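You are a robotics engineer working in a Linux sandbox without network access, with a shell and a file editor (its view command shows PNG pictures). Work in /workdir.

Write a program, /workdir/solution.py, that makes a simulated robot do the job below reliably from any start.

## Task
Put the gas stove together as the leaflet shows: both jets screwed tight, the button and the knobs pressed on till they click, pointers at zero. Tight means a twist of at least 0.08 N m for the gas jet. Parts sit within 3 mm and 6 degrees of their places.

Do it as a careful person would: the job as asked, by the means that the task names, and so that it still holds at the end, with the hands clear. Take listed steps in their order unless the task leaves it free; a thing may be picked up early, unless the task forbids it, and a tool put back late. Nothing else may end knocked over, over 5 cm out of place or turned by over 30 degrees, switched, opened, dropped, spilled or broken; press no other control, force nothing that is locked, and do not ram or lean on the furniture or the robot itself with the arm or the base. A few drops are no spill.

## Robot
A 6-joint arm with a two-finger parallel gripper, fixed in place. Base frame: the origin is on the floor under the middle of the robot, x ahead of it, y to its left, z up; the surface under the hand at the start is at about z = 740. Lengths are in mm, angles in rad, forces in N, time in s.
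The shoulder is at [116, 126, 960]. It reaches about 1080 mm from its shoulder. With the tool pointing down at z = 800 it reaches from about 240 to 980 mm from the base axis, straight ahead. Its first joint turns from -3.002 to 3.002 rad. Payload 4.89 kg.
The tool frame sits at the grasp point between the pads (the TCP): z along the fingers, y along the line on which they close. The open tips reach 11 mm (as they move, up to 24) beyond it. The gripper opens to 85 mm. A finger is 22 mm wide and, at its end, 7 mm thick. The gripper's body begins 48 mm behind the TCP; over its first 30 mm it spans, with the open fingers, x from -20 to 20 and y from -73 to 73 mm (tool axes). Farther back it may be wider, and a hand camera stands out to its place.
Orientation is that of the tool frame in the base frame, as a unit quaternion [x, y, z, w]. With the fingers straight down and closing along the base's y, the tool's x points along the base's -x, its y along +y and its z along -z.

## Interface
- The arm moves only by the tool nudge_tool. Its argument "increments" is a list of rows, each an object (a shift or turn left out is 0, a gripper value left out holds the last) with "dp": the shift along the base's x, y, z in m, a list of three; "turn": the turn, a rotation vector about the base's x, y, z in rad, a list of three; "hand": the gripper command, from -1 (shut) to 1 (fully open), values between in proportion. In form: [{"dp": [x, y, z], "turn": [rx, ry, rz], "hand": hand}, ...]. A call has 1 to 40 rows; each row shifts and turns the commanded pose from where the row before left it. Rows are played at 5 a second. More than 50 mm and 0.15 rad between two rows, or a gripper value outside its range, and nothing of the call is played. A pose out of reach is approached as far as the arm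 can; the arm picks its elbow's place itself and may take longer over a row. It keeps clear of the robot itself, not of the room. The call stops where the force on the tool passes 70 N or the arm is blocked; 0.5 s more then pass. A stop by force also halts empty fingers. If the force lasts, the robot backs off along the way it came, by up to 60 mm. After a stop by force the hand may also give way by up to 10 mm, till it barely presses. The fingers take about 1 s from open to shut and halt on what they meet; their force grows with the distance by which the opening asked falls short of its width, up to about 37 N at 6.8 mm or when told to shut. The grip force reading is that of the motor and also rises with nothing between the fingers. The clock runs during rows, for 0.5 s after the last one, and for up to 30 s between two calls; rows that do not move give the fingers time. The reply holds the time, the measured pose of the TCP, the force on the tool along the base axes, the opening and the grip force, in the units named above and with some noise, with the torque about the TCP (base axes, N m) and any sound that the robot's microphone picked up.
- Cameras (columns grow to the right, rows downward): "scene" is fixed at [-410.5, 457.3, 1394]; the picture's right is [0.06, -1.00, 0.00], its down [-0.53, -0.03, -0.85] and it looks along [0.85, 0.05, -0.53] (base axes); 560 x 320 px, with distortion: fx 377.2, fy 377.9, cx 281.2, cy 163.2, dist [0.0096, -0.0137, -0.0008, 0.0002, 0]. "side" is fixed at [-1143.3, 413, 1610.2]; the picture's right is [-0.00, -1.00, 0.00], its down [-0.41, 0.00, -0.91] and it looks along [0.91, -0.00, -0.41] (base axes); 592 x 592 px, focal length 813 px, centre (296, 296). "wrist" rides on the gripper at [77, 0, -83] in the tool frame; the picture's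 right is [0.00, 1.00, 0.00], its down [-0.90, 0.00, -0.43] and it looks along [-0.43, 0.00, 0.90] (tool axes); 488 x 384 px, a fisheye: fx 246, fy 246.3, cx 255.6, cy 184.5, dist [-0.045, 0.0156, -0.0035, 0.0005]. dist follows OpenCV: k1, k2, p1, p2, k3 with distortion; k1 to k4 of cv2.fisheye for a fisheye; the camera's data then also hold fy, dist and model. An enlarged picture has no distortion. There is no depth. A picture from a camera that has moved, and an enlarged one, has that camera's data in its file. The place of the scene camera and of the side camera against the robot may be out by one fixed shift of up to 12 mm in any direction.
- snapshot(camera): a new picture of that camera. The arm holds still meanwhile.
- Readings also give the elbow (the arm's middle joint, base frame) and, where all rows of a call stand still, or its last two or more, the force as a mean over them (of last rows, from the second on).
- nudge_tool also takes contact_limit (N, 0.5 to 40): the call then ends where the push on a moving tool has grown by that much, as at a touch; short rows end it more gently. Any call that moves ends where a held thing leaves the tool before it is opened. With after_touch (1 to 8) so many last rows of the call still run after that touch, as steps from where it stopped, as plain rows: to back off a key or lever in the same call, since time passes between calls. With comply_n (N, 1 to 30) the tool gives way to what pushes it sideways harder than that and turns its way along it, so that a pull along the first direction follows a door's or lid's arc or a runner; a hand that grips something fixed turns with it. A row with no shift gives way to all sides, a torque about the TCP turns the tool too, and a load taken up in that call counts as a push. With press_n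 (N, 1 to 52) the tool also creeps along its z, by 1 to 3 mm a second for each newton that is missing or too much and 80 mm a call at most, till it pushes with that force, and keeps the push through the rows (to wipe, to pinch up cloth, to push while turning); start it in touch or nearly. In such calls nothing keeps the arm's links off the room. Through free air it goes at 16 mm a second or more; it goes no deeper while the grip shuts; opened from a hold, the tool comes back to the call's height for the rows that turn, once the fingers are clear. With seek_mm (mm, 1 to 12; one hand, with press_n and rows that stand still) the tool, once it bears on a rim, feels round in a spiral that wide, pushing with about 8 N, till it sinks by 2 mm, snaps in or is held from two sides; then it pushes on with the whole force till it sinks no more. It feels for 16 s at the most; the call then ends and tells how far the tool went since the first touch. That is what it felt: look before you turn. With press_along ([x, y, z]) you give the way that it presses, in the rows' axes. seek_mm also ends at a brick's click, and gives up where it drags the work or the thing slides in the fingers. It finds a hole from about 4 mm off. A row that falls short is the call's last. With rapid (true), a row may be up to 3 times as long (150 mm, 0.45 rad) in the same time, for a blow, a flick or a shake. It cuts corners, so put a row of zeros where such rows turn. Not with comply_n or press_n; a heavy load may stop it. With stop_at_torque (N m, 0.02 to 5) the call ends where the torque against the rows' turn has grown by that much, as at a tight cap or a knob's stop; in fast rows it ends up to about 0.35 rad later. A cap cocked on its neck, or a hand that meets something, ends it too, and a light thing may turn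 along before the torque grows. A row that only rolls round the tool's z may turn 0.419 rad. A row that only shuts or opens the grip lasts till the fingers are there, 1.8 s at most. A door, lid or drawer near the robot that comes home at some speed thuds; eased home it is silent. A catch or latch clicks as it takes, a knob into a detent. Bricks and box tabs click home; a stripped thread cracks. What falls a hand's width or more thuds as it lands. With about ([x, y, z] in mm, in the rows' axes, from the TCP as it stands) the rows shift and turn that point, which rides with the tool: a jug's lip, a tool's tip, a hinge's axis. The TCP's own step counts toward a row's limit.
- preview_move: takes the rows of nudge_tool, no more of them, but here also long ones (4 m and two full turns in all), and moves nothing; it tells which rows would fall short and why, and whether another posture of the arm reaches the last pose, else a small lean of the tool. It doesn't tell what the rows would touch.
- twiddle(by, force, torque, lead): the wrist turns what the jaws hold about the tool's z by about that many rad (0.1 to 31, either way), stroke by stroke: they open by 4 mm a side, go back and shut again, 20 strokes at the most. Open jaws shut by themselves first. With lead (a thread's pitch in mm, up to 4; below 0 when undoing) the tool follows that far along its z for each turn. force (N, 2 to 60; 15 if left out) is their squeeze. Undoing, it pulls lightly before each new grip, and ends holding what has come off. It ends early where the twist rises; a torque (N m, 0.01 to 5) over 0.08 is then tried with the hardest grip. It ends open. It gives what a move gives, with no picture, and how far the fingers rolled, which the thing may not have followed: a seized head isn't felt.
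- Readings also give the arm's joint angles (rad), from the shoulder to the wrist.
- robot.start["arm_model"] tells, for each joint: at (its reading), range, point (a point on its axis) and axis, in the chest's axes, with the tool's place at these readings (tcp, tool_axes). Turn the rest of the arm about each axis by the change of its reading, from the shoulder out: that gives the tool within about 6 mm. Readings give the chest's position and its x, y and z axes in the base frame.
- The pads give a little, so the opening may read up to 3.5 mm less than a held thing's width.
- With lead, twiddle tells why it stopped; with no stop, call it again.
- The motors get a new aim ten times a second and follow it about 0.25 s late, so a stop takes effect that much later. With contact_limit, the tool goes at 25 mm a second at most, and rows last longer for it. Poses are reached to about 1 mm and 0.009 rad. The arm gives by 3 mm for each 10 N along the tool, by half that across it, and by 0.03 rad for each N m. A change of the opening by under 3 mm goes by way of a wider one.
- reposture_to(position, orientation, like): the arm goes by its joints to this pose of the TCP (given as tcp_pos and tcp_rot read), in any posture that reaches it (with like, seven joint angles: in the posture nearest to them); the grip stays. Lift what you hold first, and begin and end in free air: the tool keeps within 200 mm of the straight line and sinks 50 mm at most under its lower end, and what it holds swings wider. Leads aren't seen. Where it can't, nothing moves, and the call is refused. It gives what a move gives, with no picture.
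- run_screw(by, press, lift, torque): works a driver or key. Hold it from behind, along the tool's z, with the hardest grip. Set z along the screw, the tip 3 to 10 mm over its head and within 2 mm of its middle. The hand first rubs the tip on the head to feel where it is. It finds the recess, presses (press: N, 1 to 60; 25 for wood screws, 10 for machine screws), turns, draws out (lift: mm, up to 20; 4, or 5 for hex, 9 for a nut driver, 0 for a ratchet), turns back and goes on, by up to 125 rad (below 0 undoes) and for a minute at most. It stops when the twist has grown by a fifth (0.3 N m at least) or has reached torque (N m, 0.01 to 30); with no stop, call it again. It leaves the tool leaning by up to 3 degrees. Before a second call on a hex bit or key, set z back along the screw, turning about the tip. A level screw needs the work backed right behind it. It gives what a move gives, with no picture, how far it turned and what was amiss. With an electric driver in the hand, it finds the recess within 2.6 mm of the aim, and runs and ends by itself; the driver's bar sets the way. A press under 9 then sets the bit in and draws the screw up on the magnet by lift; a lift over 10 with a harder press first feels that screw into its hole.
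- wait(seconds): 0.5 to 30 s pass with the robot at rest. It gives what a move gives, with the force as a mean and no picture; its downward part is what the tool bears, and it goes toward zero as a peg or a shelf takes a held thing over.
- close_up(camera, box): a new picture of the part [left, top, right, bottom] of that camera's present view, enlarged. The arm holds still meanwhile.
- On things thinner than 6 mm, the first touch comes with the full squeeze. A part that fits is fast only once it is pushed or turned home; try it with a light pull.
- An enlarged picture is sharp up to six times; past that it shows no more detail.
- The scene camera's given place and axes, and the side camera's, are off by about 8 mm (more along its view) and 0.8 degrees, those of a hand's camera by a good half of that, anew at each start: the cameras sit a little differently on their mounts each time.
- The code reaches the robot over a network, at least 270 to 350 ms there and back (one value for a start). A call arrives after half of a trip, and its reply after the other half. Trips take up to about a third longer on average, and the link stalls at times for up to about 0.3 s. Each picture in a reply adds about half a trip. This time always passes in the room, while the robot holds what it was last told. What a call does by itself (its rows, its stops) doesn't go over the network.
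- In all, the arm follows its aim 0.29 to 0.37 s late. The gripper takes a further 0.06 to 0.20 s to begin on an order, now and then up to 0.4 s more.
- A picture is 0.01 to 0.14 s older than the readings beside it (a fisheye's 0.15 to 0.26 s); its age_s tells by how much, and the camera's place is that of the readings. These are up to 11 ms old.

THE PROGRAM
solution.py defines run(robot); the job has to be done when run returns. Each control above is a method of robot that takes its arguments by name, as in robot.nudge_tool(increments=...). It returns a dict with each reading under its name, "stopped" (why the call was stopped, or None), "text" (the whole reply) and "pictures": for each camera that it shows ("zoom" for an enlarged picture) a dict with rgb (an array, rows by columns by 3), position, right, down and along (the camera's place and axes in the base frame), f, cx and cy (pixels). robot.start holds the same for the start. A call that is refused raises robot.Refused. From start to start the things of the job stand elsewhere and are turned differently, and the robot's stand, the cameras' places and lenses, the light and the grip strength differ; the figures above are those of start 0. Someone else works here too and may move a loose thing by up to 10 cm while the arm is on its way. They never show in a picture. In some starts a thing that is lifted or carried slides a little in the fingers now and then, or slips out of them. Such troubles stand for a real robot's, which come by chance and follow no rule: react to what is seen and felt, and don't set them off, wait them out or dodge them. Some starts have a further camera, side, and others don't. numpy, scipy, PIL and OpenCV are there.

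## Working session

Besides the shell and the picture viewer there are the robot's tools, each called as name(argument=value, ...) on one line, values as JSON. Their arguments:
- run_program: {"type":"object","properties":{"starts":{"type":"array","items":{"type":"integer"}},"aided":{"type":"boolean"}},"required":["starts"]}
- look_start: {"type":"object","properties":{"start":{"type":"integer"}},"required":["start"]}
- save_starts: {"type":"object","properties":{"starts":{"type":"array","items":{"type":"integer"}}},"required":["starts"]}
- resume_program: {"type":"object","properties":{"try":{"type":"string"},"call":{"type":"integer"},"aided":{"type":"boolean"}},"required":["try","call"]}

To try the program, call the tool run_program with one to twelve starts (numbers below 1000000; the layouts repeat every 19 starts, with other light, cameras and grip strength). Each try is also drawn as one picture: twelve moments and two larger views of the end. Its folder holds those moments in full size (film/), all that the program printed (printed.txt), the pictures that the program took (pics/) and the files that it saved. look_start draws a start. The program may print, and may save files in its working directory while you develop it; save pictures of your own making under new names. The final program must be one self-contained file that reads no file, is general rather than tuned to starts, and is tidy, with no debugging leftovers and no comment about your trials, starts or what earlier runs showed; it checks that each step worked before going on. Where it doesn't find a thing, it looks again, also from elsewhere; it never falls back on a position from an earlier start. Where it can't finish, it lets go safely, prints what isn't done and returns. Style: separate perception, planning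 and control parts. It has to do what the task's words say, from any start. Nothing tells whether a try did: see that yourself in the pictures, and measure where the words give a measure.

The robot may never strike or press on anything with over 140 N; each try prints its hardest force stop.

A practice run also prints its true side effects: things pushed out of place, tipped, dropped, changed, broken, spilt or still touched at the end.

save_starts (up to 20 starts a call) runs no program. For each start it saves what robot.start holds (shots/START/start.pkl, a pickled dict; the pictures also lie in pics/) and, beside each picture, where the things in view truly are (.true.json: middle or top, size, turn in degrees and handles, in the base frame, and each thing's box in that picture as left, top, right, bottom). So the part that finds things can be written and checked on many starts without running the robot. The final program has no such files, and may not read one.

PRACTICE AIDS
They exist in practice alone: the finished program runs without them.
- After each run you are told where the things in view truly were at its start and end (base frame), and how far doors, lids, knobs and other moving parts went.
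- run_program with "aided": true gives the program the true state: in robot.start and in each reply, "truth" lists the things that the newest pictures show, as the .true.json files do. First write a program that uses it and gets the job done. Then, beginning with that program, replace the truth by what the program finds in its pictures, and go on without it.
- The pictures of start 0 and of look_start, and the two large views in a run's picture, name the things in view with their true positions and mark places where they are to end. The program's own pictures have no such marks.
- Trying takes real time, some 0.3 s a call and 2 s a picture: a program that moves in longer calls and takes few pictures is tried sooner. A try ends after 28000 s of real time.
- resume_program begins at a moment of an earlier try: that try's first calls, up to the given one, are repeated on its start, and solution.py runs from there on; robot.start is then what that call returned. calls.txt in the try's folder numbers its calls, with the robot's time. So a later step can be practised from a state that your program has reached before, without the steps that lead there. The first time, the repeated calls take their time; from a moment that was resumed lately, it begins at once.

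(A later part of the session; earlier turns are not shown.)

View /workdir/pics/a.png

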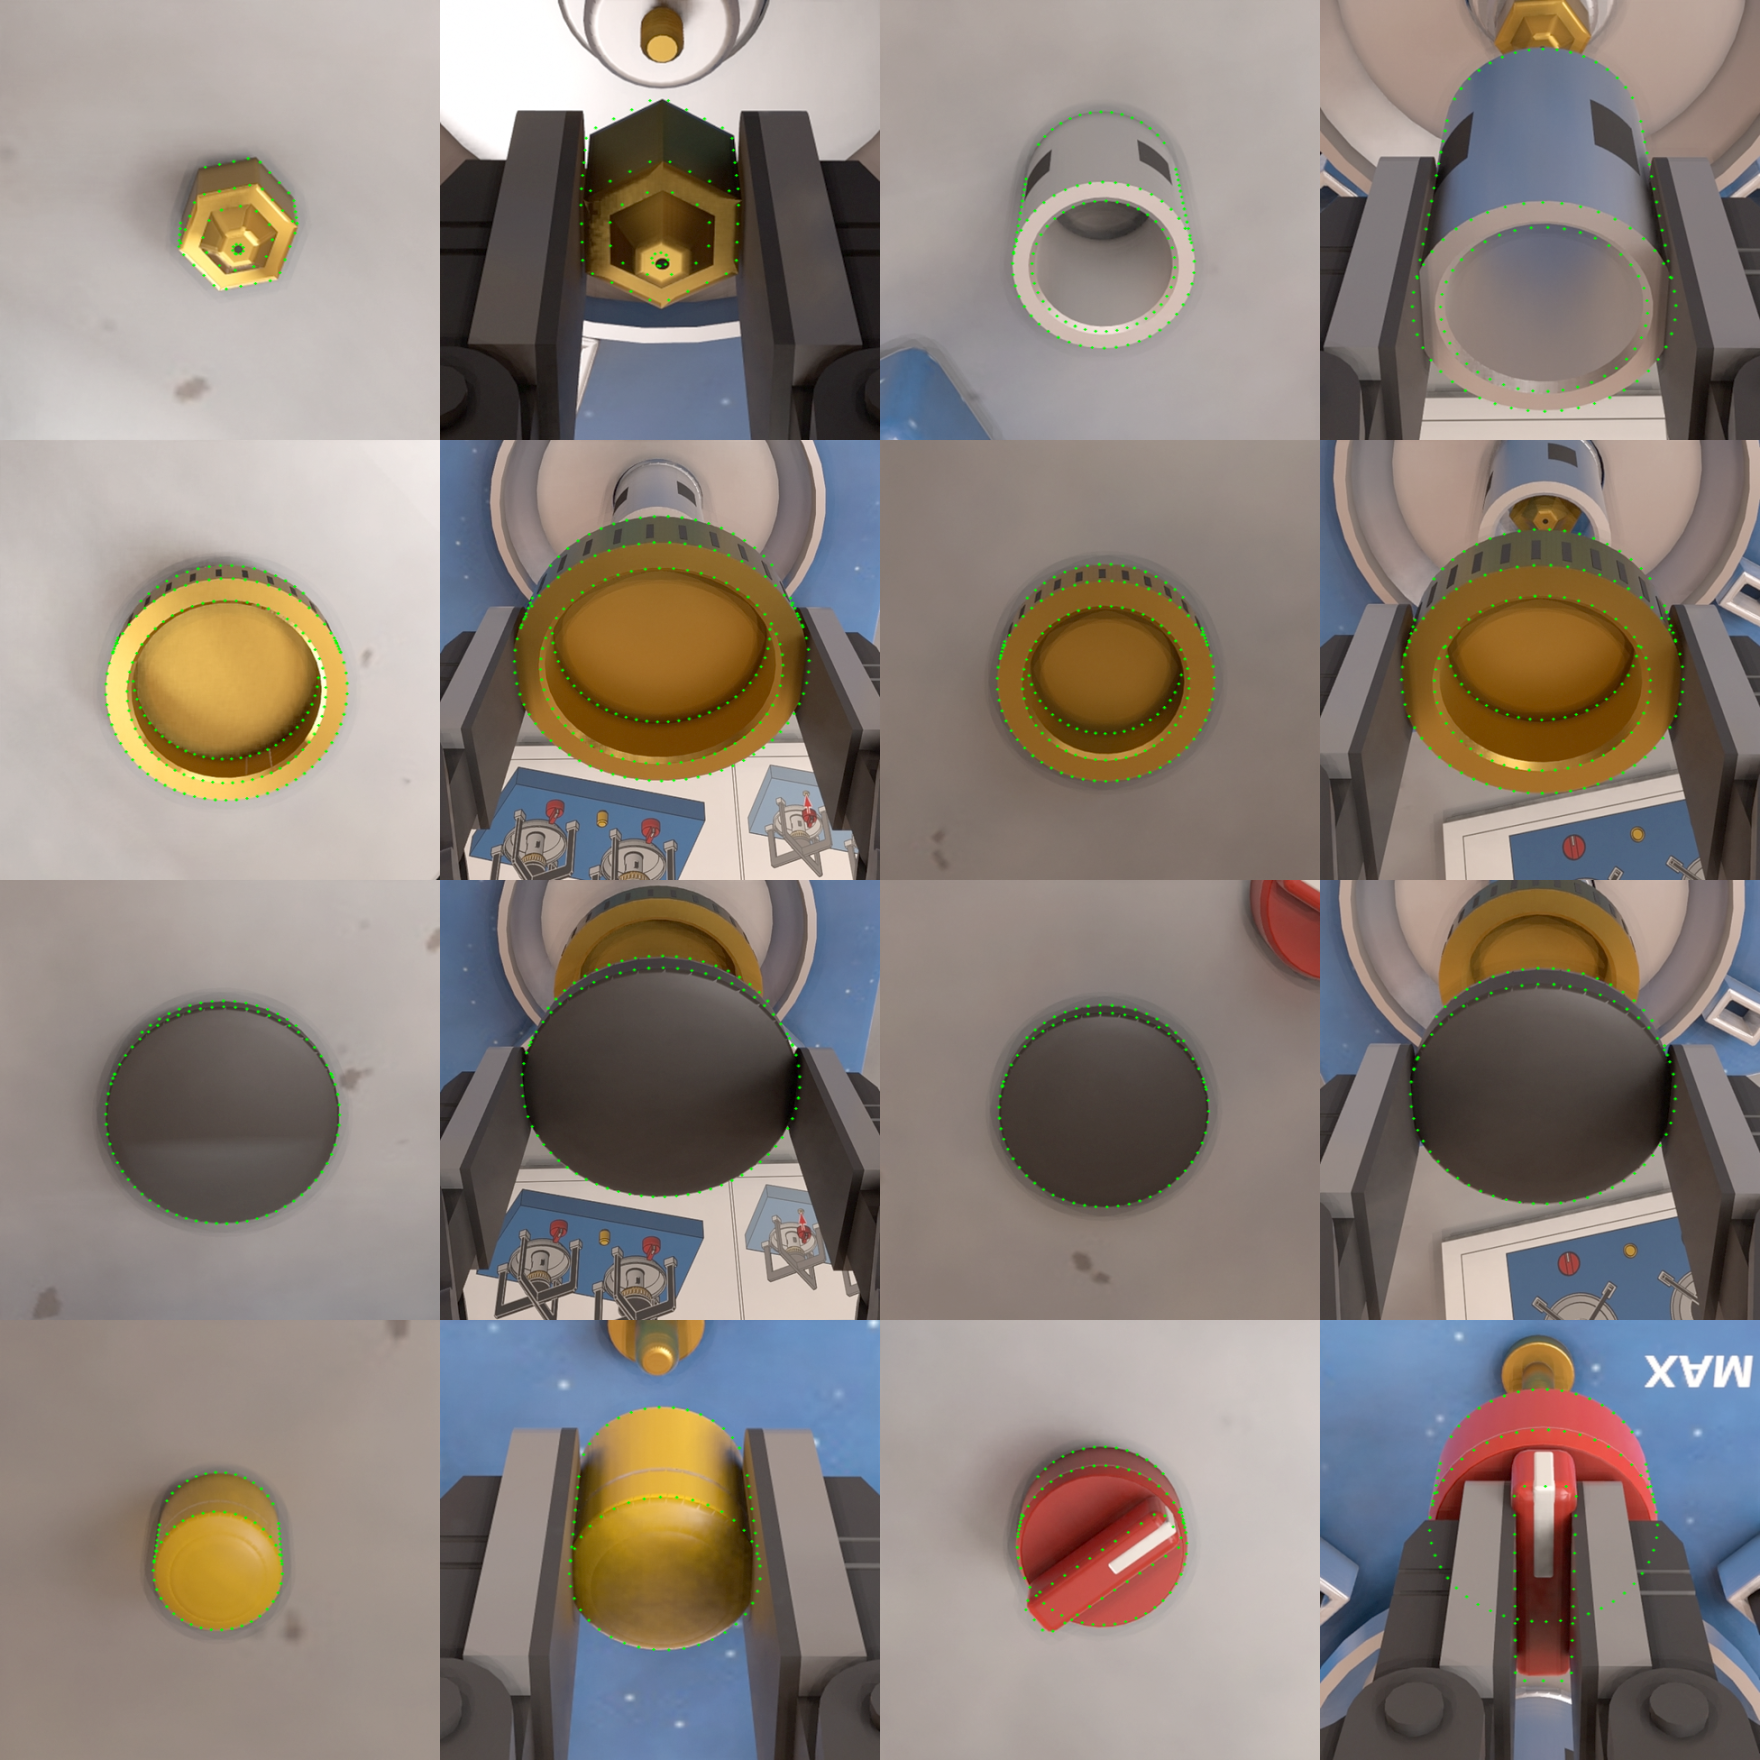

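```bash
cd /workdir && wc -l src/*.py && cat src/p0_head.py src/p1_shapes.py src/p2_kit.py
```

```text
   63 src/p0_head.py
   59 src/p1_shapes.py
   84 src/p2_kit.py
  174 src/p3_view.py
  402 src/p4_find.py
  261 src/p5_plan.py
  123 src/p6_ctrl.py
  295 src/p7_job.py
 1461 total
"""Puts the gas stove together in the order of its leaflet.

Lengths are in mm and angles in rad. A pose is a 4 x 4 matrix in the frame of the arm's readings.
The file has four parts: what is known of the kit, perception, planning and control.
"""
from collections import namedtuple
from dataclasses import dataclass, field
from functools import lru_cache
from itertools import combinations, product

import cv2
import numpy as np
from scipy.optimize import least_squares
from scipy.spatial import cKDTree
from scipy.spatial.transform import Rotation

cv2.setNumThreads(1)

UP = np.array([0.0, 0.0, 1.0])


def turn(x=0.0, y=0.0, z=0.0):
    """The pose that turns by a rotation vector."""
    pose = np.eye(4)
    pose[:3, :3] = Rotation.from_rotvec([x, y, z]).as_matrix()
    return pose


def shift(x=0.0, y=0.0, z=0.0):
    pose = np.eye(4)
    pose[:3, 3] = x, y, z
    return pose


def inverse(pose):
    return np.linalg.inv(pose)


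def apply(pose, points):
    return np.asarray(points, float) @ pose[:3, :3].T + pose[:3, 3]


def rotvec(pose):
    return Rotation.from_matrix(pose[:3, :3]).as_rotvec()


def yaw_of(pose):
    return np.arctan2(pose[1, 0] - pose[0, 1], pose[0, 0] + pose[1, 1])


def tilt_of(pose):
    return np.arccos(np.clip(pose[2, 2], -1, 1))


def wrap(angle):
    return (angle + np.pi) % (2 * np.pi) - np.pi


def unit(vectors):
    return vectors / np.maximum(np.linalg.norm(vectors, axis=-1, keepdims=True), 1e-9)


DOWN = turn(y=np.pi)    # fingers down; the hand's camera then looks ahead along +x


# ======================================================================================
# The kit: shapes of the parts and their places on the stove
# ======================================================================================
# A shape is a table of points on a thing's edges. A row holds the point, the edge's direction,
# the normals of the two faces that meet there, and 1 if it shows only as an outline.

def outward(angles):
    return np.stack([np.cos(angles), np.sin(angles), 0 * angles], -1)


def ring(radius, z, side=0):
    """A level circle, seen from above (side 0), on an outer wall (1) or on an inner wall (-1)."""
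    out = outward(np.linspace(0, 2 * np.pi, int(24 + 1.5 * radius), endpoint=False))
    normal = side * out if side else 0 * out + UP
    return np.c_[radius * out + z * UP, np.cross(UP, out), normal, normal, np.zeros(len(out))]


def line(a, b, normal, other=None, outline=False):
    a, b = np.array(a, float), np.array(b, float)
    length = np.linalg.norm(b - a)
    count = int(max(2, min(length / 2, 8 + length / 8)))
    rest = np.r_[(b - a) / length, normal, normal if other is None else other, outline]
    return np.array([np.r_[a + (k + 0.5) / count * (b - a), rest] for k in range(count)])


def prism(corners, low, high, smooth=False):
    """An upright prism over corners that run anticlockwise; smooth ones show only their outline."""
    corners = np.c_[corners, np.zeros(len(corners))]
    following = np.roll(corners, -1, 0)
    faces = unit(np.cross(following - corners, UP))
    edges = []
    for a, b, face, before in zip(corners, following, faces, np.roll(faces, 1, 0)):
        if high > low:
            edges.append(line(a + low * UP, a + high * UP, face, before, outline=True))
        if not smooth:
            edges.append(line(a + high * UP, b + high * UP, UP))
        if not smooth and high > low:
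            edges.append(line(a + low * UP, b + low * UP, face))
    return np.vstack(edges)


def polygon(radius, count):
    return radius * outward(2 * np.pi * np.arange(count) / count)[:, :2]


def oblong(length, width):
    return np.array([[1, 1], [-1, 1], [-1, -1], [1, -1]]) * [length / 2, width / 2]


def cylinder(radius, low, high):
    return np.vstack([ring(radius, high), ring(radius, low, 1),
                      prism(polygon(radius, 48), low, high, smooth=True)])


def moved(shape, pose):
    turned = [shape[:, k:k + 3] @ pose[:3, :3].T for k in (3, 6, 9)]
    return np.c_[apply(pose, shape[:, :3]), np.hstack(turned), shape[:, 12]]


@dataclass(eq=False)
class Kind:
    """A sort of part. Its frame lies in the middle of its underside as it stands upright."""
    name: str
    shape: np.ndarray
    radius: float
    height: float
    face: tuple             # how it shows from above: height, inner radius, colour
    width: float            # what the fingers shut on
    tips: float             # height of the fingertips in the grip
    seat: float             # height of its underside over the stove's top once it is home
    lead: float             # how much higher it stands if it has missed its place
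    floor: float = 3.0      # lowest height for the corner of a leaning finger
    grips: tuple = tuple((np.pi * k / 12, 0, 0) for k in range(24))     # yaw, shift along, across
    stances: int = 24       # how many yaws will do on the stove
    half_length: float = 0.0


def crown(name, radius):
    shape = np.vstack([cylinder(radius, 12, 24), ring(radius - 5.1, 24), ring(radius - 5.3, 11.6, -1)])
    return Kind(name, shape, radius, 24, (24, radius - 5, "yellow"), 2 * radius, 12.5, 37, 8)


def cap(name, radius):
    shape = cylinder(radius - 0.1, 6.5, 12.3)
    return Kind(name, shape, radius, 14, (12, 0, "dark"), 2 * radius, 6.8, 55, 6)


def bar(name, offsets):
    beam = moved(prism(oblong(17, 6), -62, 62, smooth=True), shift(z=86.5) @ turn(y=np.pi / 2))
    legs = [moved(prism(oblong(12, 6), 28, 76, smooth=True), shift(x)) for x in (-70.7, 70.7)]
    grips = tuple((yaw, along, 0) for yaw in (0, np.pi) for along in offsets)
    return Kind(name, np.vstack([beam, *legs]), 3, 95, None, 6, 81, 0, 17,
                grips=grips, stances=2, half_length=74)


DISH = Kind("drip dish",
            np.vstack([ring(54.9, 19), ring(51.8, 19), ring(43, 3), ring(16.2, 3), ring(54.9, 12, 1)]),
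            55, 19, (18, 51.5, "grey"), 6, 13, 0, 17, floor=13,
            grips=tuple((np.pi * k / 12, 0, side) for k in range(24) for side in (-52.7, 52.7)))
JET = Kind("gas jet",
           np.vstack([prism(polygon(9, 6), 0, 11.8), prism(polygon(5.7, 6), 12, 12), ring(0.8, 16)[::3]]),
           9, 16, (12, 0, "yellow"), 17, 3, 17, 7, grips=tuple((np.pi * k / 3, 0, 0) for k in range(6)))
TUBE = Kind("mixer tube", np.vstack([cylinder(15, 0, 40), ring(11.8, 40)]),
            15, 40, (40, 11.8, "grey"), 30, 20, 5, 28)
KNOB = Kind("knob", np.vstack([cylinder(15.8, 0, 12.6), prism(oblong(7.4, 30), 25.6, 25.6)]),
            16, 26, (12, 0, "red"), 8, 16, 4, 12, floor=15.5,
            grips=((np.pi / 2, 0, 0), (-np.pi / 2, 0, 0)), stances=1)
BUTTON = Kind("button", cylinder(9.5, 0, 17), 9.5, 19, (18, 0, "yellow"), 19, 5, 4, 12)
LARGE_CROWN, SMALL_CROWN = crown("large flame crown", 29), crown("small flame crown", 22)
LARGE_CAP, SMALL_CAP = cap("large burner cap", 29), cap("small burner cap", 22)
LOWER_BAR, UPPER_BAR = bar("lower pan bar", (0, -20, 20, -40, 40)), bar("upper pan bar", (-20, 20, -40, 40))
BARS = LOWER_BAR, UPPER_BAR
LOOKALIKE = {JET: BUTTON, BUTTON: JET, LOWER_BAR: UPPER_BAR, UPPER_BAR: LOWER_BAR}
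BAR_IN_RACK = 6             # height of a racked bar's feet over the table
BLADE = 8                   # how far a knob's pointer lies from its middle, towards -y

# The stove's frame lies on its top between the burners; the zero marks are towards -y.
STOVE_HEIGHT = 46
STOVE_MIDDLE, STOVE_HALF = shift(y=-22.5), np.array([178, 103.5])
LEFT, RIGHT = shift(-90), shift(90)
SPINDLES = [shift(x, -95) for x in (0, -90, 90)]
SOCKETS = [burner @ turn(z=np.pi * k / 4) @ shift(70.7) for burner in (LEFT, RIGHT) for k in (1, 3, 5, 7)]
STOVE_SHAPE = np.vstack(
    [moved(np.vstack([prism(oblong(18.6, 12.6), 0, 11.9), prism(oblong(13.3, 7.3), 12, 12)]), at)
     for at in SOCKETS]
    + [moved(np.vstack([ring(15.4, 4), ring(10.6, 16.5)]), at) for at in (LEFT, RIGHT)]
    + [moved(ring(6.9, 3.7), at) for at in SPINDLES])

# The leaflet's steps in their order. A knob with no turn in the stove's frame points at zero.
STEPS = [(DISH, LEFT), (DISH, RIGHT), (JET, LEFT), (JET, RIGHT), (TUBE, LEFT), (TUBE, RIGHT),
         (LARGE_CROWN, LEFT), (SMALL_CROWN, RIGHT), (LARGE_CAP, LEFT), (SMALL_CAP, RIGHT),
         (LOWER_BAR, LEFT @ turn(z=np.pi / 4)), (LOWER_BAR, RIGHT @ turn(z=np.pi / 4)),
         (UPPER_BAR, LEFT @ turn(z=-np.pi / 4)), (UPPER_BAR, RIGHT @ turn(z=-np.pi / 4)),
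         (BUTTON, SPINDLES[0]), (KNOB, SPINDLES[1]), (KNOB, SPINDLES[2])]


@dataclass(eq=False)
class Part:
    kind: Kind
    pose: np.ndarray
    sure: bool = False      # told from its lookalike at close range
```

```bash
cd /workdir && cat src/p3_view.py
```

```text
# ======================================================================================
# Perception
# ======================================================================================

def blur(image, sigma):
    return cv2.GaussianBlur(image, (0, 0), sigma)


def sample(image, pixels):
    pixels = pixels.astype(np.float32)
    return cv2.remap(image, pixels[..., 0], pixels[..., 1], cv2.INTER_LINEAR)


def edge_field(rgb, sigma=0.8):
    """For each pixel the edge's doubled angle as a vector, of length 1 for any clear edge."""
    soft = blur(np.sqrt(rgb + 8), sigma)
    dx, dy = (cv2.Sobel(soft, cv2.CV_32F, a, 1 - a) / 8 for a in (1, 0))
    xx, yy, xy = (cv2.transform(a * b, np.ones((1, 3))) for a, b in ((dx, dx), (dy, dy), (dx, dy)))
    strength = xx + yy + 0.03
    return cv2.merge([(xx - yy) / strength, 2 * xy / strength])


def doubled(normals):
    x, y = normals[..., 0], normals[..., 1]
    return np.stack([x * x - y * y, 2 * x * y], -1)


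class View:
    """A picture and its camera. error and bias correct the place that the camera is given."""

    def __init__(self, picture, error=np.eye(4), bias=np.zeros(3)):
        self.picture = picture
        self.pose = shift(*(picture["position"] - bias))
        axes = np.array([picture[name] for name in ("right", "down", "along")]).T
        self.pose[:3, :3] = Rotation.from_matrix(axes).as_matrix()
        self.pose = self.pose @ error
        self.place = self.pose[:3, 3]
        self.focal = np.array([picture["f"], picture.get("fy", picture["f"])])
        self.centre = np.array([picture["cx"], picture["cy"]])
        self.size = np.array(picture["rgb"].shape[1::-1])

    @property
    def rgb(self):
        return self.picture["rgb"].astype(np.float32)

    def slopes(self, points):
        local = (np.asarray(points, float) - self.place) @ self.pose[:3, :3]
        return local[..., :2] / np.maximum(local[..., 2:], 1e-3)

    def bend(self, radius):
        """How far from the centre the lens puts a ray of that slope."""
        model, k = self.picture.get("model"), self.picture.get("dist")
        if model == "fisheye":
            angle = np.arctan(radius)
            return angle * np.polyval([*k[::-1], 1], angle ** 2)
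        if model == "radial":
            return radius * np.polyval([k[4], k[1], k[0], 1], np.minimum(radius, 1.5) ** 2)
        return radius

    def project(self, points):
        slopes = self.slopes(points)
        radius = np.linalg.norm(slopes, axis=-1, keepdims=True) + 1e-9
        return slopes * self.bend(radius) / radius * self.focal + self.centre

    def rays(self, pixels):
        flat = (pixels - self.centre) / self.focal
        radii = np.tan(np.linspace(0, 1.5, 600))
        radius = np.interp(np.linalg.norm(flat, axis=-1, keepdims=True), self.bend(radii), radii)
        return unit(np.c_[unit(flat) * radius, np.ones(len(flat))]) @ self.pose[:3, :3].T

    def inside(self, pixels, margin=3):
        return ((pixels > margin) & (pixels < self.size - 1 - margin)).all(-1)

    def scale(self, point):
        """Pixels for each mm at that point."""
        return self.focal[0] / ((point - self.place) @ self.pose[:3, 2])


class EdgeFit:
    """Lays a shape on the edges that one or more views show."""

    def __init__(self, shape, views):
        self.shape, self.views = shape, views
        self.images = [blur(np.sqrt(view.rgb + 8), 0.7) for view in views]
        self.fields = [edge_field(view.rgb, 1.0) for view in views]

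    def visible(self, pose, view):
        """The shape's points that face the camera, their pixels and the edges' normals there."""
        shape = moved(self.shape, pose)
        towards = unit(view.place - shape[:, :3])
        first, second = ((towards * shape[:, k:k + 3]).sum(1) for k in (6, 9))
        seen = np.where(shape[:, 12] > 0, first * second < 0, np.maximum(first, second) > 0.12)
        pixels = view.project(shape[:, :3])
        seen &= view.inside(pixels, 6)
        along = unit(view.project(shape[seen, :3] + 0.1 * shape[seen, 3:6]) - pixels[seen])
        return self.shape[seen, :3], pixels[seen], along[:, ::-1] * [1, -1]

    def quality(self, pose):
        """The share of the shape's edges that the views bear out."""
        marks = [0.0]
        for view, field in zip(self.views, self.fields):
            _, pixels, normals = self.visible(pose, view)
            if len(pixels):
                marks.extend((sample(field, pixels[None])[0] * doubled(normals)).sum(1))
        return np.mean(marks)

    def search(self, poses, shifts, softness):
        """The best of the poses, each tried with all shifts (in base axes)."""
        fields = [blur(field, softness * view.scale(poses[0][:3, 3]))
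                  for view, field in zip(self.views, self.fields)]
        best = -np.inf, poses[0]
        for pose in poses:
            marks, count = np.zeros(len(shifts)), 1
            for view, field in zip(self.views, fields):
                points, pixels, normals = self.visible(pose, view)
                if len(points):
                    points = apply(pose, points)
                    slope = np.stack([view.project(points + axis) - pixels for axis in np.eye(3)])
                    found = sample(field, pixels + np.tensordot(shifts, slope, 1))
                    marks += (found * doubled(normals)).sum((1, 2))
                    count += len(points)
            if marks.max() / count > best[0]:
                best = marks.max() / count, shift(*shifts[marks.argmax()]) @ pose
        return best[1]

    def nearest_edges(self, image, pixels, normals, reach):
        """How far along its normal each pixel has an edge, and how clear that is."""
        steps = np.arange(-reach - 1, reach + 1.1, 0.5)
        profile = sample(image, pixels[:, None] + steps[:, None] * normals[:, None])
        strength = np.linalg.norm(profile[:, 2:] - profile[:, :-2], axis=-1)
        left, middle, right = strength[:, :-2], strength[:, 1:-1], strength[:, 2:]
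        steps = steps[2:-2]
        worth = np.sqrt(middle) * np.exp(-(steps / reach) ** 2) * (middle >= np.maximum(left, right))
        at = np.arange(len(pixels)), worth.argmax(1)
        between = (right[at] - left[at]) / (4 * middle[at] - 2 * left[at] - 2 * right[at] + 1e-6)
        clear = (worth[at] > 0) * middle[at] ** 2 / (middle[at] ** 2 + 0.06)
        return steps[at[1]] + 0.5 * np.clip(between, -1, 1), clear

    def refine(self, pose, axes, free, reach=1.2):
        """Moves the pose onto the edges. free numbers the shifts (0-2) and turns (3-5) allowed in axes."""
        def step(pose, change):
            whole = np.zeros(6)
            whole[list(free)] = change
            frame = axes.copy()
            frame[:3, 3] = apply(pose, self.shape[:, :3].mean(0))
            return frame @ shift(*whole[:3]) @ turn(*whole[3:] / 20) @ inverse(frame) @ pose

        for width in reach * np.array([1, 1, 0.7, 0.7, 0.5, 0.5, 0.4]):
            rows, gaps, weights = [], [], []
            for view, image in zip(self.views, self.images):
                points, pixels, normals = self.visible(pose, view)
                if len(points) < 5:
                    continue
                scale = view.scale(pose[:3, 3])
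                span = max(2.0, width * scale)
                gap, clear = self.nearest_edges(image, pixels, normals, span)
                rows.append(np.stack([((view.project(apply(step(pose, change), points)) - pixels)
                                       * normals).sum(1) * 100 for change in np.eye(len(free)) / 100], 1))
                gaps.append(gap)
                weights.append(clear / (1 + (3 * gap / span) ** 2))
            if not rows:
                break
            rows, gaps, weights = np.vstack(rows), np.hstack(gaps), np.hstack(weights)
            normal = rows.T @ (rows * weights[:, None]) + np.eye(len(free))
            pose = step(pose, np.linalg.solve(normal, rows.T @ (gaps * weights)))
        return pose


def lattice(span, step, *axes):
    """Shifts within span along each of the axes."""
    steps = np.arange(-span, span + step / 2, step)
    return np.array(list(product(steps, repeat=len(axes)))) @ np.array(axes, float)
```

```bash
cd /workdir && cat src/p4_find.py
```

```text
def ramp(values, low, high):
    return np.clip((values - low) / (high - low), 0, 1)


def colour(rgb, name):
    """How well each pixel has that colour, from 0 to 1."""
    red, green, blue = rgb[..., 0], rgb[..., 1], rgb[..., 2]
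    if name == "blue":
        return ramp((blue - red) / (blue + 5), 0.25, 0.45)
    if name == "red":
        return ramp((red - np.maximum(green, blue)) / (red + 10), 0.3, 0.45)
    if name == "yellow":
        return ramp((np.minimum(red, 1.3 * green) - blue) / (red + 10), 0.2, 0.45)
    return 1 - ramp(np.ptp(rgb, axis=-1) / (rgb.max(-1) + 10), 0.2, 0.4)


def correlate(image, kernel):
    return cv2.filter2D(image, -1, kernel.astype(np.float32), borderType=cv2.BORDER_CONSTANT)


class Plan:
    """A level grid of 2 * half mm round a frame, onto which views are laid as seen from above."""

    def __init__(self, frame, half, step):
        self.frame, self.step = frame, step
        self.count = 8 * np.ceil(np.array(half) / (4 * step)).astype(int)

    def local(self, columns, rows):
        return (np.stack([columns, rows], -1) - (self.count - 1) / 2) * self.step

    def point(self, columns, rows, height=0.0):
        flat = self.local(columns, rows)
        return apply(self.frame, np.concatenate([flat, 0 * flat[..., :1] + height], -1))

    def points(self):
        return self.point(*np.meshgrid(*map(np.arange, self.count)))

    def offsets(self, span):
        """The x and y of a kernel's cells."""
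        cells = int(span / self.step)
        return np.stack(np.meshgrid(*[np.arange(-cells, cells + 1) * self.step] * 2), -1)

    def lay(self, view, height=0.0):
        """The view's colours at that height, and how well it shows each cell."""
        points = self.point(*np.meshgrid(*[np.arange(1.5, n, 4) for n in self.count]), height)
        pixels = view.project(points)
        across, down = np.moveaxis(view.slopes(points), -1, 0)
        past_fingers = (down < 0.12) | ((abs(across) < 0.25) & (down < 0.5))
        towards = view.place - points
        weight = (view.inside(pixels, 8) & past_fingers & (np.hypot(across, down) < 1.4)) \
            * (view.focal[0] * towards[..., 2] / (towards ** 2).sum(-1)) ** 2
        size = tuple(map(int, self.count))
        return sample(view.rgb, cv2.resize(pixels, size)), cv2.resize(weight.astype(np.float32), size)

    def merge(self, views, height=0.0):
        """The mean colours and edge field of the views at that height."""
        colours, edges, weights = (np.zeros((*self.count[::-1], n), np.float32) for n in (3, 2, 1))
        for view in views:
            rgb, weight = self.lay(view, height)
            x, y, width, length = cv2.boundingRect((weight > 0).astype(np.uint8))
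            if width:
                shown = np.s_[y:y + length, x:x + width]
                rgb, weight = rgb[shown], weight[shown][..., None]
                colours[shown] += rgb * weight
                edges[shown] += edge_field(rgb, 0.6) * weight
                weights[shown] += weight
        return colours / (weights + 1e-3), edges / (weights + 1e-3)

    def best_oblong(self, image, half, flank, yaws):
        """For each cell, how well the image shows an oblong there and nothing beside it, and its yaw."""
        offsets = self.offsets(np.hypot(*half) + flank)
        best, best_yaw = np.full(image.shape, -1.0), np.zeros(image.shape)
        for yaw in yaws:
            beyond = (abs(offsets @ turn(z=yaw)[:2, :2]) - half).max(-1)
            within, beside = beyond < 0, (beyond > flank / 4) & (beyond < flank)
            marks = correlate(image, within / within.sum() - 0.6 * beside / beside.sum())
            best_yaw[marks > best] = yaw
            best = np.maximum(best, marks)
        return best, best_yaw

    def peaks(self, marks, spacing, count):
        """The best cells of a map, each with its mark, place and index."""
        marks, found = marks.astype(np.float32), []
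        for _ in range(count):
            row, column = np.unravel_index(marks.argmax(), marks.shape)
            found.append((marks[row, column], self.point(column, row), (row, column)))
            cv2.circle(marks, (int(column), int(row)), int(spacing / self.step), -9, -1)
        return found


# ---------------------------------------------------------------- the stove and the camera's mount

def spot_stove(view, plan):
    """The mark and rough pose of the blue top's middle; its front and back are not told apart."""
    points = plan.points()
    pixels = view.project(points)
    blue = colour(sample(view.rgb, pixels), "blue") * view.inside(pixels)
    marks, yaws = plan.best_oblong(blue, STOVE_HALF, 30, np.radians(np.arange(0, 180, 3)))
    mark, place, cell = plan.peaks(marks, 1, 1)[0]
    return mark, shift(*place) @ turn(z=yaw_of(plan.frame) + yaws[cell])


def find_specks(view, frame):
    """Where the view shows the enamel's white specks on the level of that frame."""
    plan = Plan(frame, (200, 130), 0.5)
    rgb, weight = plan.lay(view)
    soft = blur(rgb, 2)
    enamel = ((soft[..., 2] - soft[..., 0] > 0.18 * soft[..., 2] + 3) & (weight > 0)).astype(np.uint8)
    enamel = cv2.erode(cv2.morphologyEx(enamel, cv2.MORPH_CLOSE, np.ones((7, 7))), np.ones((13, 13)),
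                       borderValue=0) > 0
    if not enamel.any():
        return np.zeros((0, 3))
    light = rgb[..., 0] + rgb[..., 1]
    spot = blur(light, 1.1) - blur(light, 2.8)
    least = max(4, 7.5 * np.median(abs(spot[enamel])))
    y, x = np.nonzero((spot == cv2.dilate(spot, np.ones((7, 7)))) & (spot > least) & enamel)
    top = 4 * spot[y, x] + 1e-6
    left, right, above, below = spot[y, x - 1], spot[y, x + 1], spot[y - 1, x], spot[y + 1, x]
    return plan.point(x + (right - left) / (top - 2 * left - 2 * right),
                      y + (below - above) / (top - 2 * above - 2 * below))


def pair_up(first, second, reach, tolerance):
    """Indices of the points that agree on the likeliest shift between two sets."""
    shifts = (first[:, None, :2] - second[None, :, :2]).reshape(-1, 2)
    shifts = shifts[np.hypot(*shifts.T) < reach]
    if len(shifts) == 0:
        return np.zeros((2, 0), int)
    votes = cKDTree(shifts).query_ball_point(shifts, tolerance, return_length=True)
    gaps, partners = cKDTree(second[:, :2]).query(first[:, :2] - shifts[votes.argmax()])
    return np.array([np.nonzero(gaps < tolerance)[0], partners[gaps < tolerance]])


def fit_mount(pictures, tools):
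    """The camera's stated pose on the hand, and by how much its stated places differ from the readings."""
    cameras = [View(picture).pose for picture in pictures]
    rows = np.vstack([np.c_[tool[:3, :3], np.eye(3)] for tool in tools] + [np.eye(6)[3:] * 0.05])
    gaps = np.hstack([camera[:3, 3] - tool[:3, 3] for camera, tool in zip(cameras, tools)] + [np.zeros(3)])
    solution = np.linalg.lstsq(rows, gaps, rcond=None)[0]
    mount = shift(*solution[:3])
    turns = [tool[:3, :3].T @ camera[:3, :3] for camera, tool in zip(cameras, tools)]
    mount[:3, :3] = Rotation.from_matrix(turns).mean().as_matrix()
    return mount, solution[3:]


def calibrate(views, frame):
    """The error of the camera's mount that makes all views agree on the specks.

    Gives that error, the specks' places and how far the views still disagree (None if too few agree).
    """
    rays = [apply(inverse(view.pose), find_specks(view, frame)) for view in views]

    def land(guess):
        cameras = [view.pose @ shift(*guess[:3]) @ turn(*guess[3:6]) for view in views]
        turned = [ray @ camera[:3, :3].T for ray, camera in zip(rays, cameras)]
        return [camera[:3, 3] + ray * (guess[6] - camera[2, 3]) / ray[:, 2:]
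                for ray, camera in zip(turned, cameras)]

    def match(guess, reach, tolerance):
        specks = land(guess)
        found = [(a, b, *pair_up(specks[a], specks[b], reach, tolerance))
                 for a, b in combinations(range(len(views)), 2)]
        return [pairs for pairs in found if len(pairs[2]) > 15]

    def misfit(guess, matches):
        specks = land(guess)
        return np.vstack([specks[a][i] - specks[b][j] for a, b, i, j in matches])[:, :2].ravel()

    guesses = [np.r_[0, 0, depth, 0, 0, 0, frame[2, 3]] for depth in (0, -12, 12, -24, 24)]
    guess = max(guesses, key=lambda guess: sum(len(pairs[2]) for pairs in match(guess, 25, 1.2)))
    for reach, tolerance in ((25, 1.2), (6, 0.9), (2, 0.7)):
        matches = match(guess, reach, tolerance)
        if len(matches) < len(views):
            return None
        guess = least_squares(misfit, guess, args=(matches,), loss="soft_l1", f_scale=0.3, x_scale="jac").x
    specks = np.vstack(land(guess))
    groups = cKDTree(specks).query_ball_point(specks, 0.8)
    specks = np.array([specks[group].mean(0) for k, group in enumerate(groups) if k == min(group)])
    return shift(*guess[:3]) @ turn(*guess[3:6]), specks, misfit(guess, matches).std()


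def fit_stove(views, middle):
    """The bare stove's exact pose from the rough pose of its middle, and the fit's quality."""
    fit = EdgeFit(STOVE_SHAPE, views[:1])
    poses = [middle @ turn(z=half + yaw) @ inverse(STOVE_MIDDLE)
             for half in (0, np.pi) for yaw in np.radians(np.arange(-5, 5.1, 1))]
    pose = fit.search(poses, lattice(24, 1.5, *np.eye(3)[:2]), 1.0)
    fit = EdgeFit(STOVE_SHAPE, views)
    pose = fit.refine(fit.refine(pose, np.eye(4), (0, 1, 5), 2.5), np.eye(4), (0, 1, 5))
    return pose, fit.quality(pose)


def follow_stove(view, stove, specks):
    """The stove's present pose by its specks (known in its frame), or None if the view doesn't tell."""
    seen = apply(inverse(stove), find_specks(view, stove @ STOVE_MIDDLE))
    if len(seen) < 8:
        return None
    if np.mean(cKDTree(specks).query(seen)[0] < 1) > 0.5:
        return stove
    tries = [pair_up(apply(turn(z=yaw), seen[:60]), specks, 120, 1) for yaw in np.radians(np.arange(-20, 20))]
    i, j = max(tries, key=lambda pairs: pairs.shape[1])
    if len(i) < 16:
        return None
    change = least_squares(lambda c: (apply(shift(*c[:2]) @ turn(z=c[2]), specks[j]) - seen[i]).ravel(),
                           np.zeros(3), loss="soft_l1").x
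    return stove @ shift(*change[:2]) @ turn(z=change[2])


# ---------------------------------------------------------------- the table and what stands on it

def find_leaflet(views, table):
    """The leaflet's frame (on its foot line, y towards its back), half width and run per rise, or None."""
    sift = cv2.SIFT_create(700)
    marks = []
    for view in views:
        keys, codes = sift.detectAndCompute(cv2.cvtColor(view.picture["rgb"], cv2.COLOR_RGB2GRAY), None)
        if len(keys) > 5:
            marks.append((view.place, view.rays(np.array([key.pt for key in keys])), codes))
    cloud = [np.zeros((0, 3))]
    for (a, rays_a, codes_a), (b, rays_b, codes_b) in combinations(marks, 2):
        pairs = [(best.queryIdx, best.trainIdx) for best, second in cv2.BFMatcher().knnMatch(codes_a, codes_b, 2)
                 if best.distance < 0.8 * second.distance]
        if pairs and np.linalg.norm(b - a) > 100:
            first, second = rays_a[[i for i, _ in pairs]], rays_b[[j for _, j in pairs]]
            normal = np.cross(first, second)
            depth = (np.cross(b - a, second) * normal).sum(1) / ((normal ** 2).sum(1) + 1e-9)
            meet = (abs(unit(normal) @ (b - a)) < 4) & (depth > 200) & (depth < 900)
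            cloud.append((a + first * depth[:, None])[meet])
    cloud = apply(inverse(table), np.vstack(cloud))
    cloud = cloud[(cloud[:, 2] > 15) & (cloud[:, 2] < 330) & (np.hypot(*cloud[:, :2].T) < 480)]
    if len(cloud) < 30:
        return None
    best = np.zeros(len(cloud), bool)
    for a, b, c in cloud[np.random.default_rng(0).integers(len(cloud), size=(3000, 3))]:
        normal = unit(np.cross(b - a, c - a))
        near = abs((cloud - a) @ normal) < 4
        if 0.15 < abs(normal[2]) < 0.75 and near.sum() > best.sum():
            best = near
    if best.sum() < 25:
        return None
    sheet = cloud[best]
    middle = sheet.mean(0)
    normal = np.linalg.svd(sheet - middle, full_matrices=False)[2][2]
    normal *= np.sign(normal[2])
    run = normal[2] / np.hypot(*normal[:2])
    frame = shift(*middle[:2]) @ turn(z=np.arctan2(normal[0], -normal[1])) @ shift(y=-run * middle[2])
    low, high = np.percentile(apply(inverse(frame), sheet)[:, 0], (1, 99))
    return table @ frame @ shift((low + high) / 2), (high - low) / 2 + 25, run


def find_rims(views, table):
    """The table's left, right and near edge, each as outward normal and its distance from the origin."""
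    plan = Plan(table, (720, 720), 3)
    field = plan.merge(views)[1]
    cells = plan.local(*np.meshgrid(*map(np.arange, plan.count)))

    def strongest(yaw):
        normal = outward(np.array(yaw))[:2]
        out, beside = cells @ normal, cells @ [-normal[1], normal[0]]
        band = (out > 230) & (out < 700) & (abs(beside) < 270)
        marks = np.bincount((out[band] / 3).astype(int), field[band] @ doubled(normal)) / 180
        return marks.max(), yaw, 3 * marks.argmax() + 1.5

    sides = np.pi * np.array([0.5, 1, 1.5])
    rims = max(([strongest(yaw + side) for side in sides] for yaw in np.radians(np.arange(-35, 35, 0.7))),
               key=lambda rims: sum(rim[0] for rim in rims))
    normals = [table[:3, :3] @ outward(np.array(yaw)) for _, yaw, _ in rims]
    return [(normal, normal @ table[:3, 3] + (distance if mark > 0.2 else 700))
            for normal, (mark, _, distance) in zip(normals, rims)]


def round_marks(plan, kind, rgb, field):
    """For each cell, how much the top of a round part of that kind seems to lie there."""
    _, inner, name = kind.face
    offsets = plan.offsets(kind.radius + 12)
    radius = np.linalg.norm(offsets, axis=-1)
    rims = sum(np.exp(-(radius - r) ** 2 / 2) / r for r in (kind.radius - 0.3, inner) if r)
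    kernel = doubled(unit(offsets)) * (rims / rims.sum())[..., None]
    marks = sum(correlate(field[..., k].copy(), kernel[..., k]) for k in range(2))
    top = (radius < kind.radius - 1) & (radius >= inner)
    around = (radius > kind.radius + 6) & (radius < kind.radius + 12)
    top, around = top / top.sum(), around / around.sum()
    if name == "dark":
        darker = ramp(correlate(np.log(rgb.mean(-1) + 5), around - top), 0.05, 0.45)
        return marks + 0.6 * darker * correlate(colour(rgb, "grey"), top)
    return marks + 0.6 * correlate(colour(rgb, name), top if name == "grey" else top - around)


def notch_on_top(views, pose):
    """Above 0 if the views show a gap in the upper edge of the bar at that pose, below 0 if in the lower."""
    total = 0.0
    for view in views:
        x, y, z = unit(apply(inverse(pose), view.place) - 86.5 * UP)
        spots = [[(along + k, 0, height) for k in (-1, 0, 1)] for height in (92.5, 80.5) for along in (0, -11, 11)]
        pixels = view.project(apply(pose, spots))
        if view.inside(pixels).all() and abs(y) > max(0.25, 1.3 * abs(x)):
            light = np.log(sample(view.rgb, pixels).mean((1, 2)) + 5).reshape(2, 3)
            gaps = light[:, 0] - light[:, 1:].mean(1)
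            total += (gaps[0] - gaps[1]) * view.scale(pose[:3, 3]) ** 2
    return total


def fit_standing(kind, views, guess, span, turns=None):
    """The pose of a part that stands upright near the guess, and the fit's quality."""
    if turns is None:
        turns = np.arange(-4, 5) if kind in BARS else {JET: range(0, 60, 5), KNOB: range(0, 180, 5)}.get(kind, [0])
    fit = EdgeFit(kind.shape, views)
    along = guess[:3, 0] * (2.5 if kind in BARS else 1)
    pose = fit.search([guess @ turn(z=yaw) for yaw in np.radians(turns)], lattice(span, 0.8, along, guess[:3, 1]), 0.4)
    pose = fit.refine(pose, np.eye(4), (0, 1, 5) if len(turns) > 1 else (0, 1))
    if kind is KNOB:
        ends = [[(0, side * (BLADE + k), 26) for k in range(-3, 4)] for side in (-1, 1)]
        white = sum(sample(view.rgb, view.project(apply(pose, ends)))[..., 1].mean(1) for view in views)
        pose = pose @ turn(z=np.pi * (white[1] > white[0]))
    return pose, fit.quality(pose)


def best_views(views, point, count):
    """The views that show that point largest and clear of the fingers."""
    showing = [view for view in views if view.inside(view.project(point), 12) and view.slopes(point)[1] < 0.12]
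    return sorted(showing, key=lambda view: np.linalg.norm(view.place - point) / view.focal[0])[:count]


def find_bars(views, table, is_free, grey):
    """Marks and parts for the bars that may stand in the wooden racks."""
    plan = Plan(table @ shift(-50), (430, 700), 3)
    black = 1 - ramp(plan.merge(views, BAR_IN_RACK + 90)[0].mean(-1) / grey.mean(), 0.35, 0.7)
    wood = cv2.blur(colour(plan.merge(views, 25)[0] * grey.mean() / grey, "yellow"), (17, 17))
    marks, yaws = plan.best_oblong(black, np.array([74, 4]), 16, np.radians(np.arange(0, 180, 3)))
    found = []
    for mark, place, cell in plan.peaks(marks * (wood > 0.2) * is_free(plan.points()), 25, 10):
        guess = shift(*place + BAR_IN_RACK * UP) @ turn(z=yaw_of(table) + yaws[cell])
        if mark > 0.2 and all(gap_to(part, place) > 12 for _, part in found):
            near = best_views(views, place + 90 * UP, 4)
            pose, quality = fit_standing(LOWER_BAR, near, guess, 12)
            if quality > 0.35:
                found.append((1.5 + quality, Part(BARS[int(notch_on_top(near, pose) < 0)], pose)))
    return found


def gap_to(part, point):
    """How far a point lies beside a part, seen from above."""
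    along, across, _ = apply(inverse(part.pose), point)
    return np.hypot(max(0, abs(along) - part.kind.half_length), across) - part.kind.radius


def find_parts(views, table, is_free, wanted):
    """The loose parts that stand on the table. wanted lists their kinds; is_free tells where they may be."""
    plan = Plan(table @ shift(-50), (430, 700), 1.5)
    free = is_free(plan.points())
    rgb = plan.merge(views)[0]
    grey = np.median(rgb[free & (rgb[..., 0] > 0)], axis=0)
    found = find_bars(views, table, is_free, grey) if set(wanted) & set(BARS) else []
    for height in sorted({kind.face[0] for kind in wanted if kind.face}):
        rgb, field = plan.merge(views, height)
        for kind in {kind for kind in wanted if kind.face and kind.face[0] == height}:
            marks = round_marks(plan, kind, rgb * grey.mean() / grey, field) * free
            found += [(mark, Part(kind, shift(*place))) for mark, place, _ in plan.peaks(marks, 15, 5) if mark > 0.75]
    parts, left = [], list(wanted)
    for _, part in sorted(found, key=lambda entry: -entry[0]):
        kind = part.kind if part.kind in left else LOOKALIKE.get(part.kind)
        apart = [min(gap_to(other, part.pose[:3, 3]), gap_to(part, other.pose[:3, 3])) for other in parts]
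        if kind in left and min(apart, default=99) > 12:
            left.remove(kind)
            parts.append(Part(kind, part.pose))
    return parts


def fit_held(kind, view, tool, expected):
    """The pose of the part in the fingers, given the pose expected there, and the fit's quality."""
    fit = EdgeFit(kind.shape, [view])
    expected = tool @ expected
    grip = tool @ shift(z=18)
    if kind is DISH:
        swings = [turn(roll, pitch) for roll in np.arange(-0.4, 0.41, 0.04) for pitch in np.arange(-0.2, 0.21, 0.05)]
        pose = fit.search([grip @ swing @ inverse(grip) @ expected for swing in swings],
                          lattice(4, 1, tool[:3, 0], tool[:3, 2]), 0.8)
        pose = fit.refine(fit.refine(pose, tool, range(5), 2.5), tool, range(5))
        return inverse(tool) @ pose, fit.quality(pose)
    still = fit.refine(expected, tool, (0, 1))
    slid = fit.search([grip @ turn(y=pitch) @ inverse(grip) @ still for pitch in np.arange(-0.4, 0.41, 0.04)],
                      lattice(9, 0.6, tool[:3, 0], tool[:3, 2]), 0.3)
    slid = fit.refine(slid, tool, (0, 1, 2, 4))
    pose = slid if fit.quality(slid) > fit.quality(still) + 0.08 else still
    return inverse(tool) @ pose, fit.quality(pose)


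def fit_lean(view, home):
    """How far the beam of a bar that stands in its sockets leans aside (in base axes), and the fit's quality."""
    fit = EdgeFit(LOWER_BAR.shape, [view])
    pose = fit.search([home @ turn(x=lean) for lean in np.arange(-0.13, 0.131, 0.004)], np.zeros((1, 3)), 0.3)
    return apply(pose, 86.5 * UP) - apply(home, 86.5 * UP), fit.quality(pose)


def fit_seated(kind, view, home):
    """How far over its home a part stands on the stove, and the fit's quality."""
    fit = EdgeFit(kind.shape, [view])
    turns = np.radians(range(0, 60, 5)) if kind is JET else [0]
    pose = fit.search([home @ turn(z=yaw) for yaw in turns], np.arange(-2, kind.lead + 2, 0.3)[:, None] * UP, 0.5)
    return pose[2, 3] - home[2, 3], fit.quality(fit.refine(pose, np.eye(4), (0, 1)))
```

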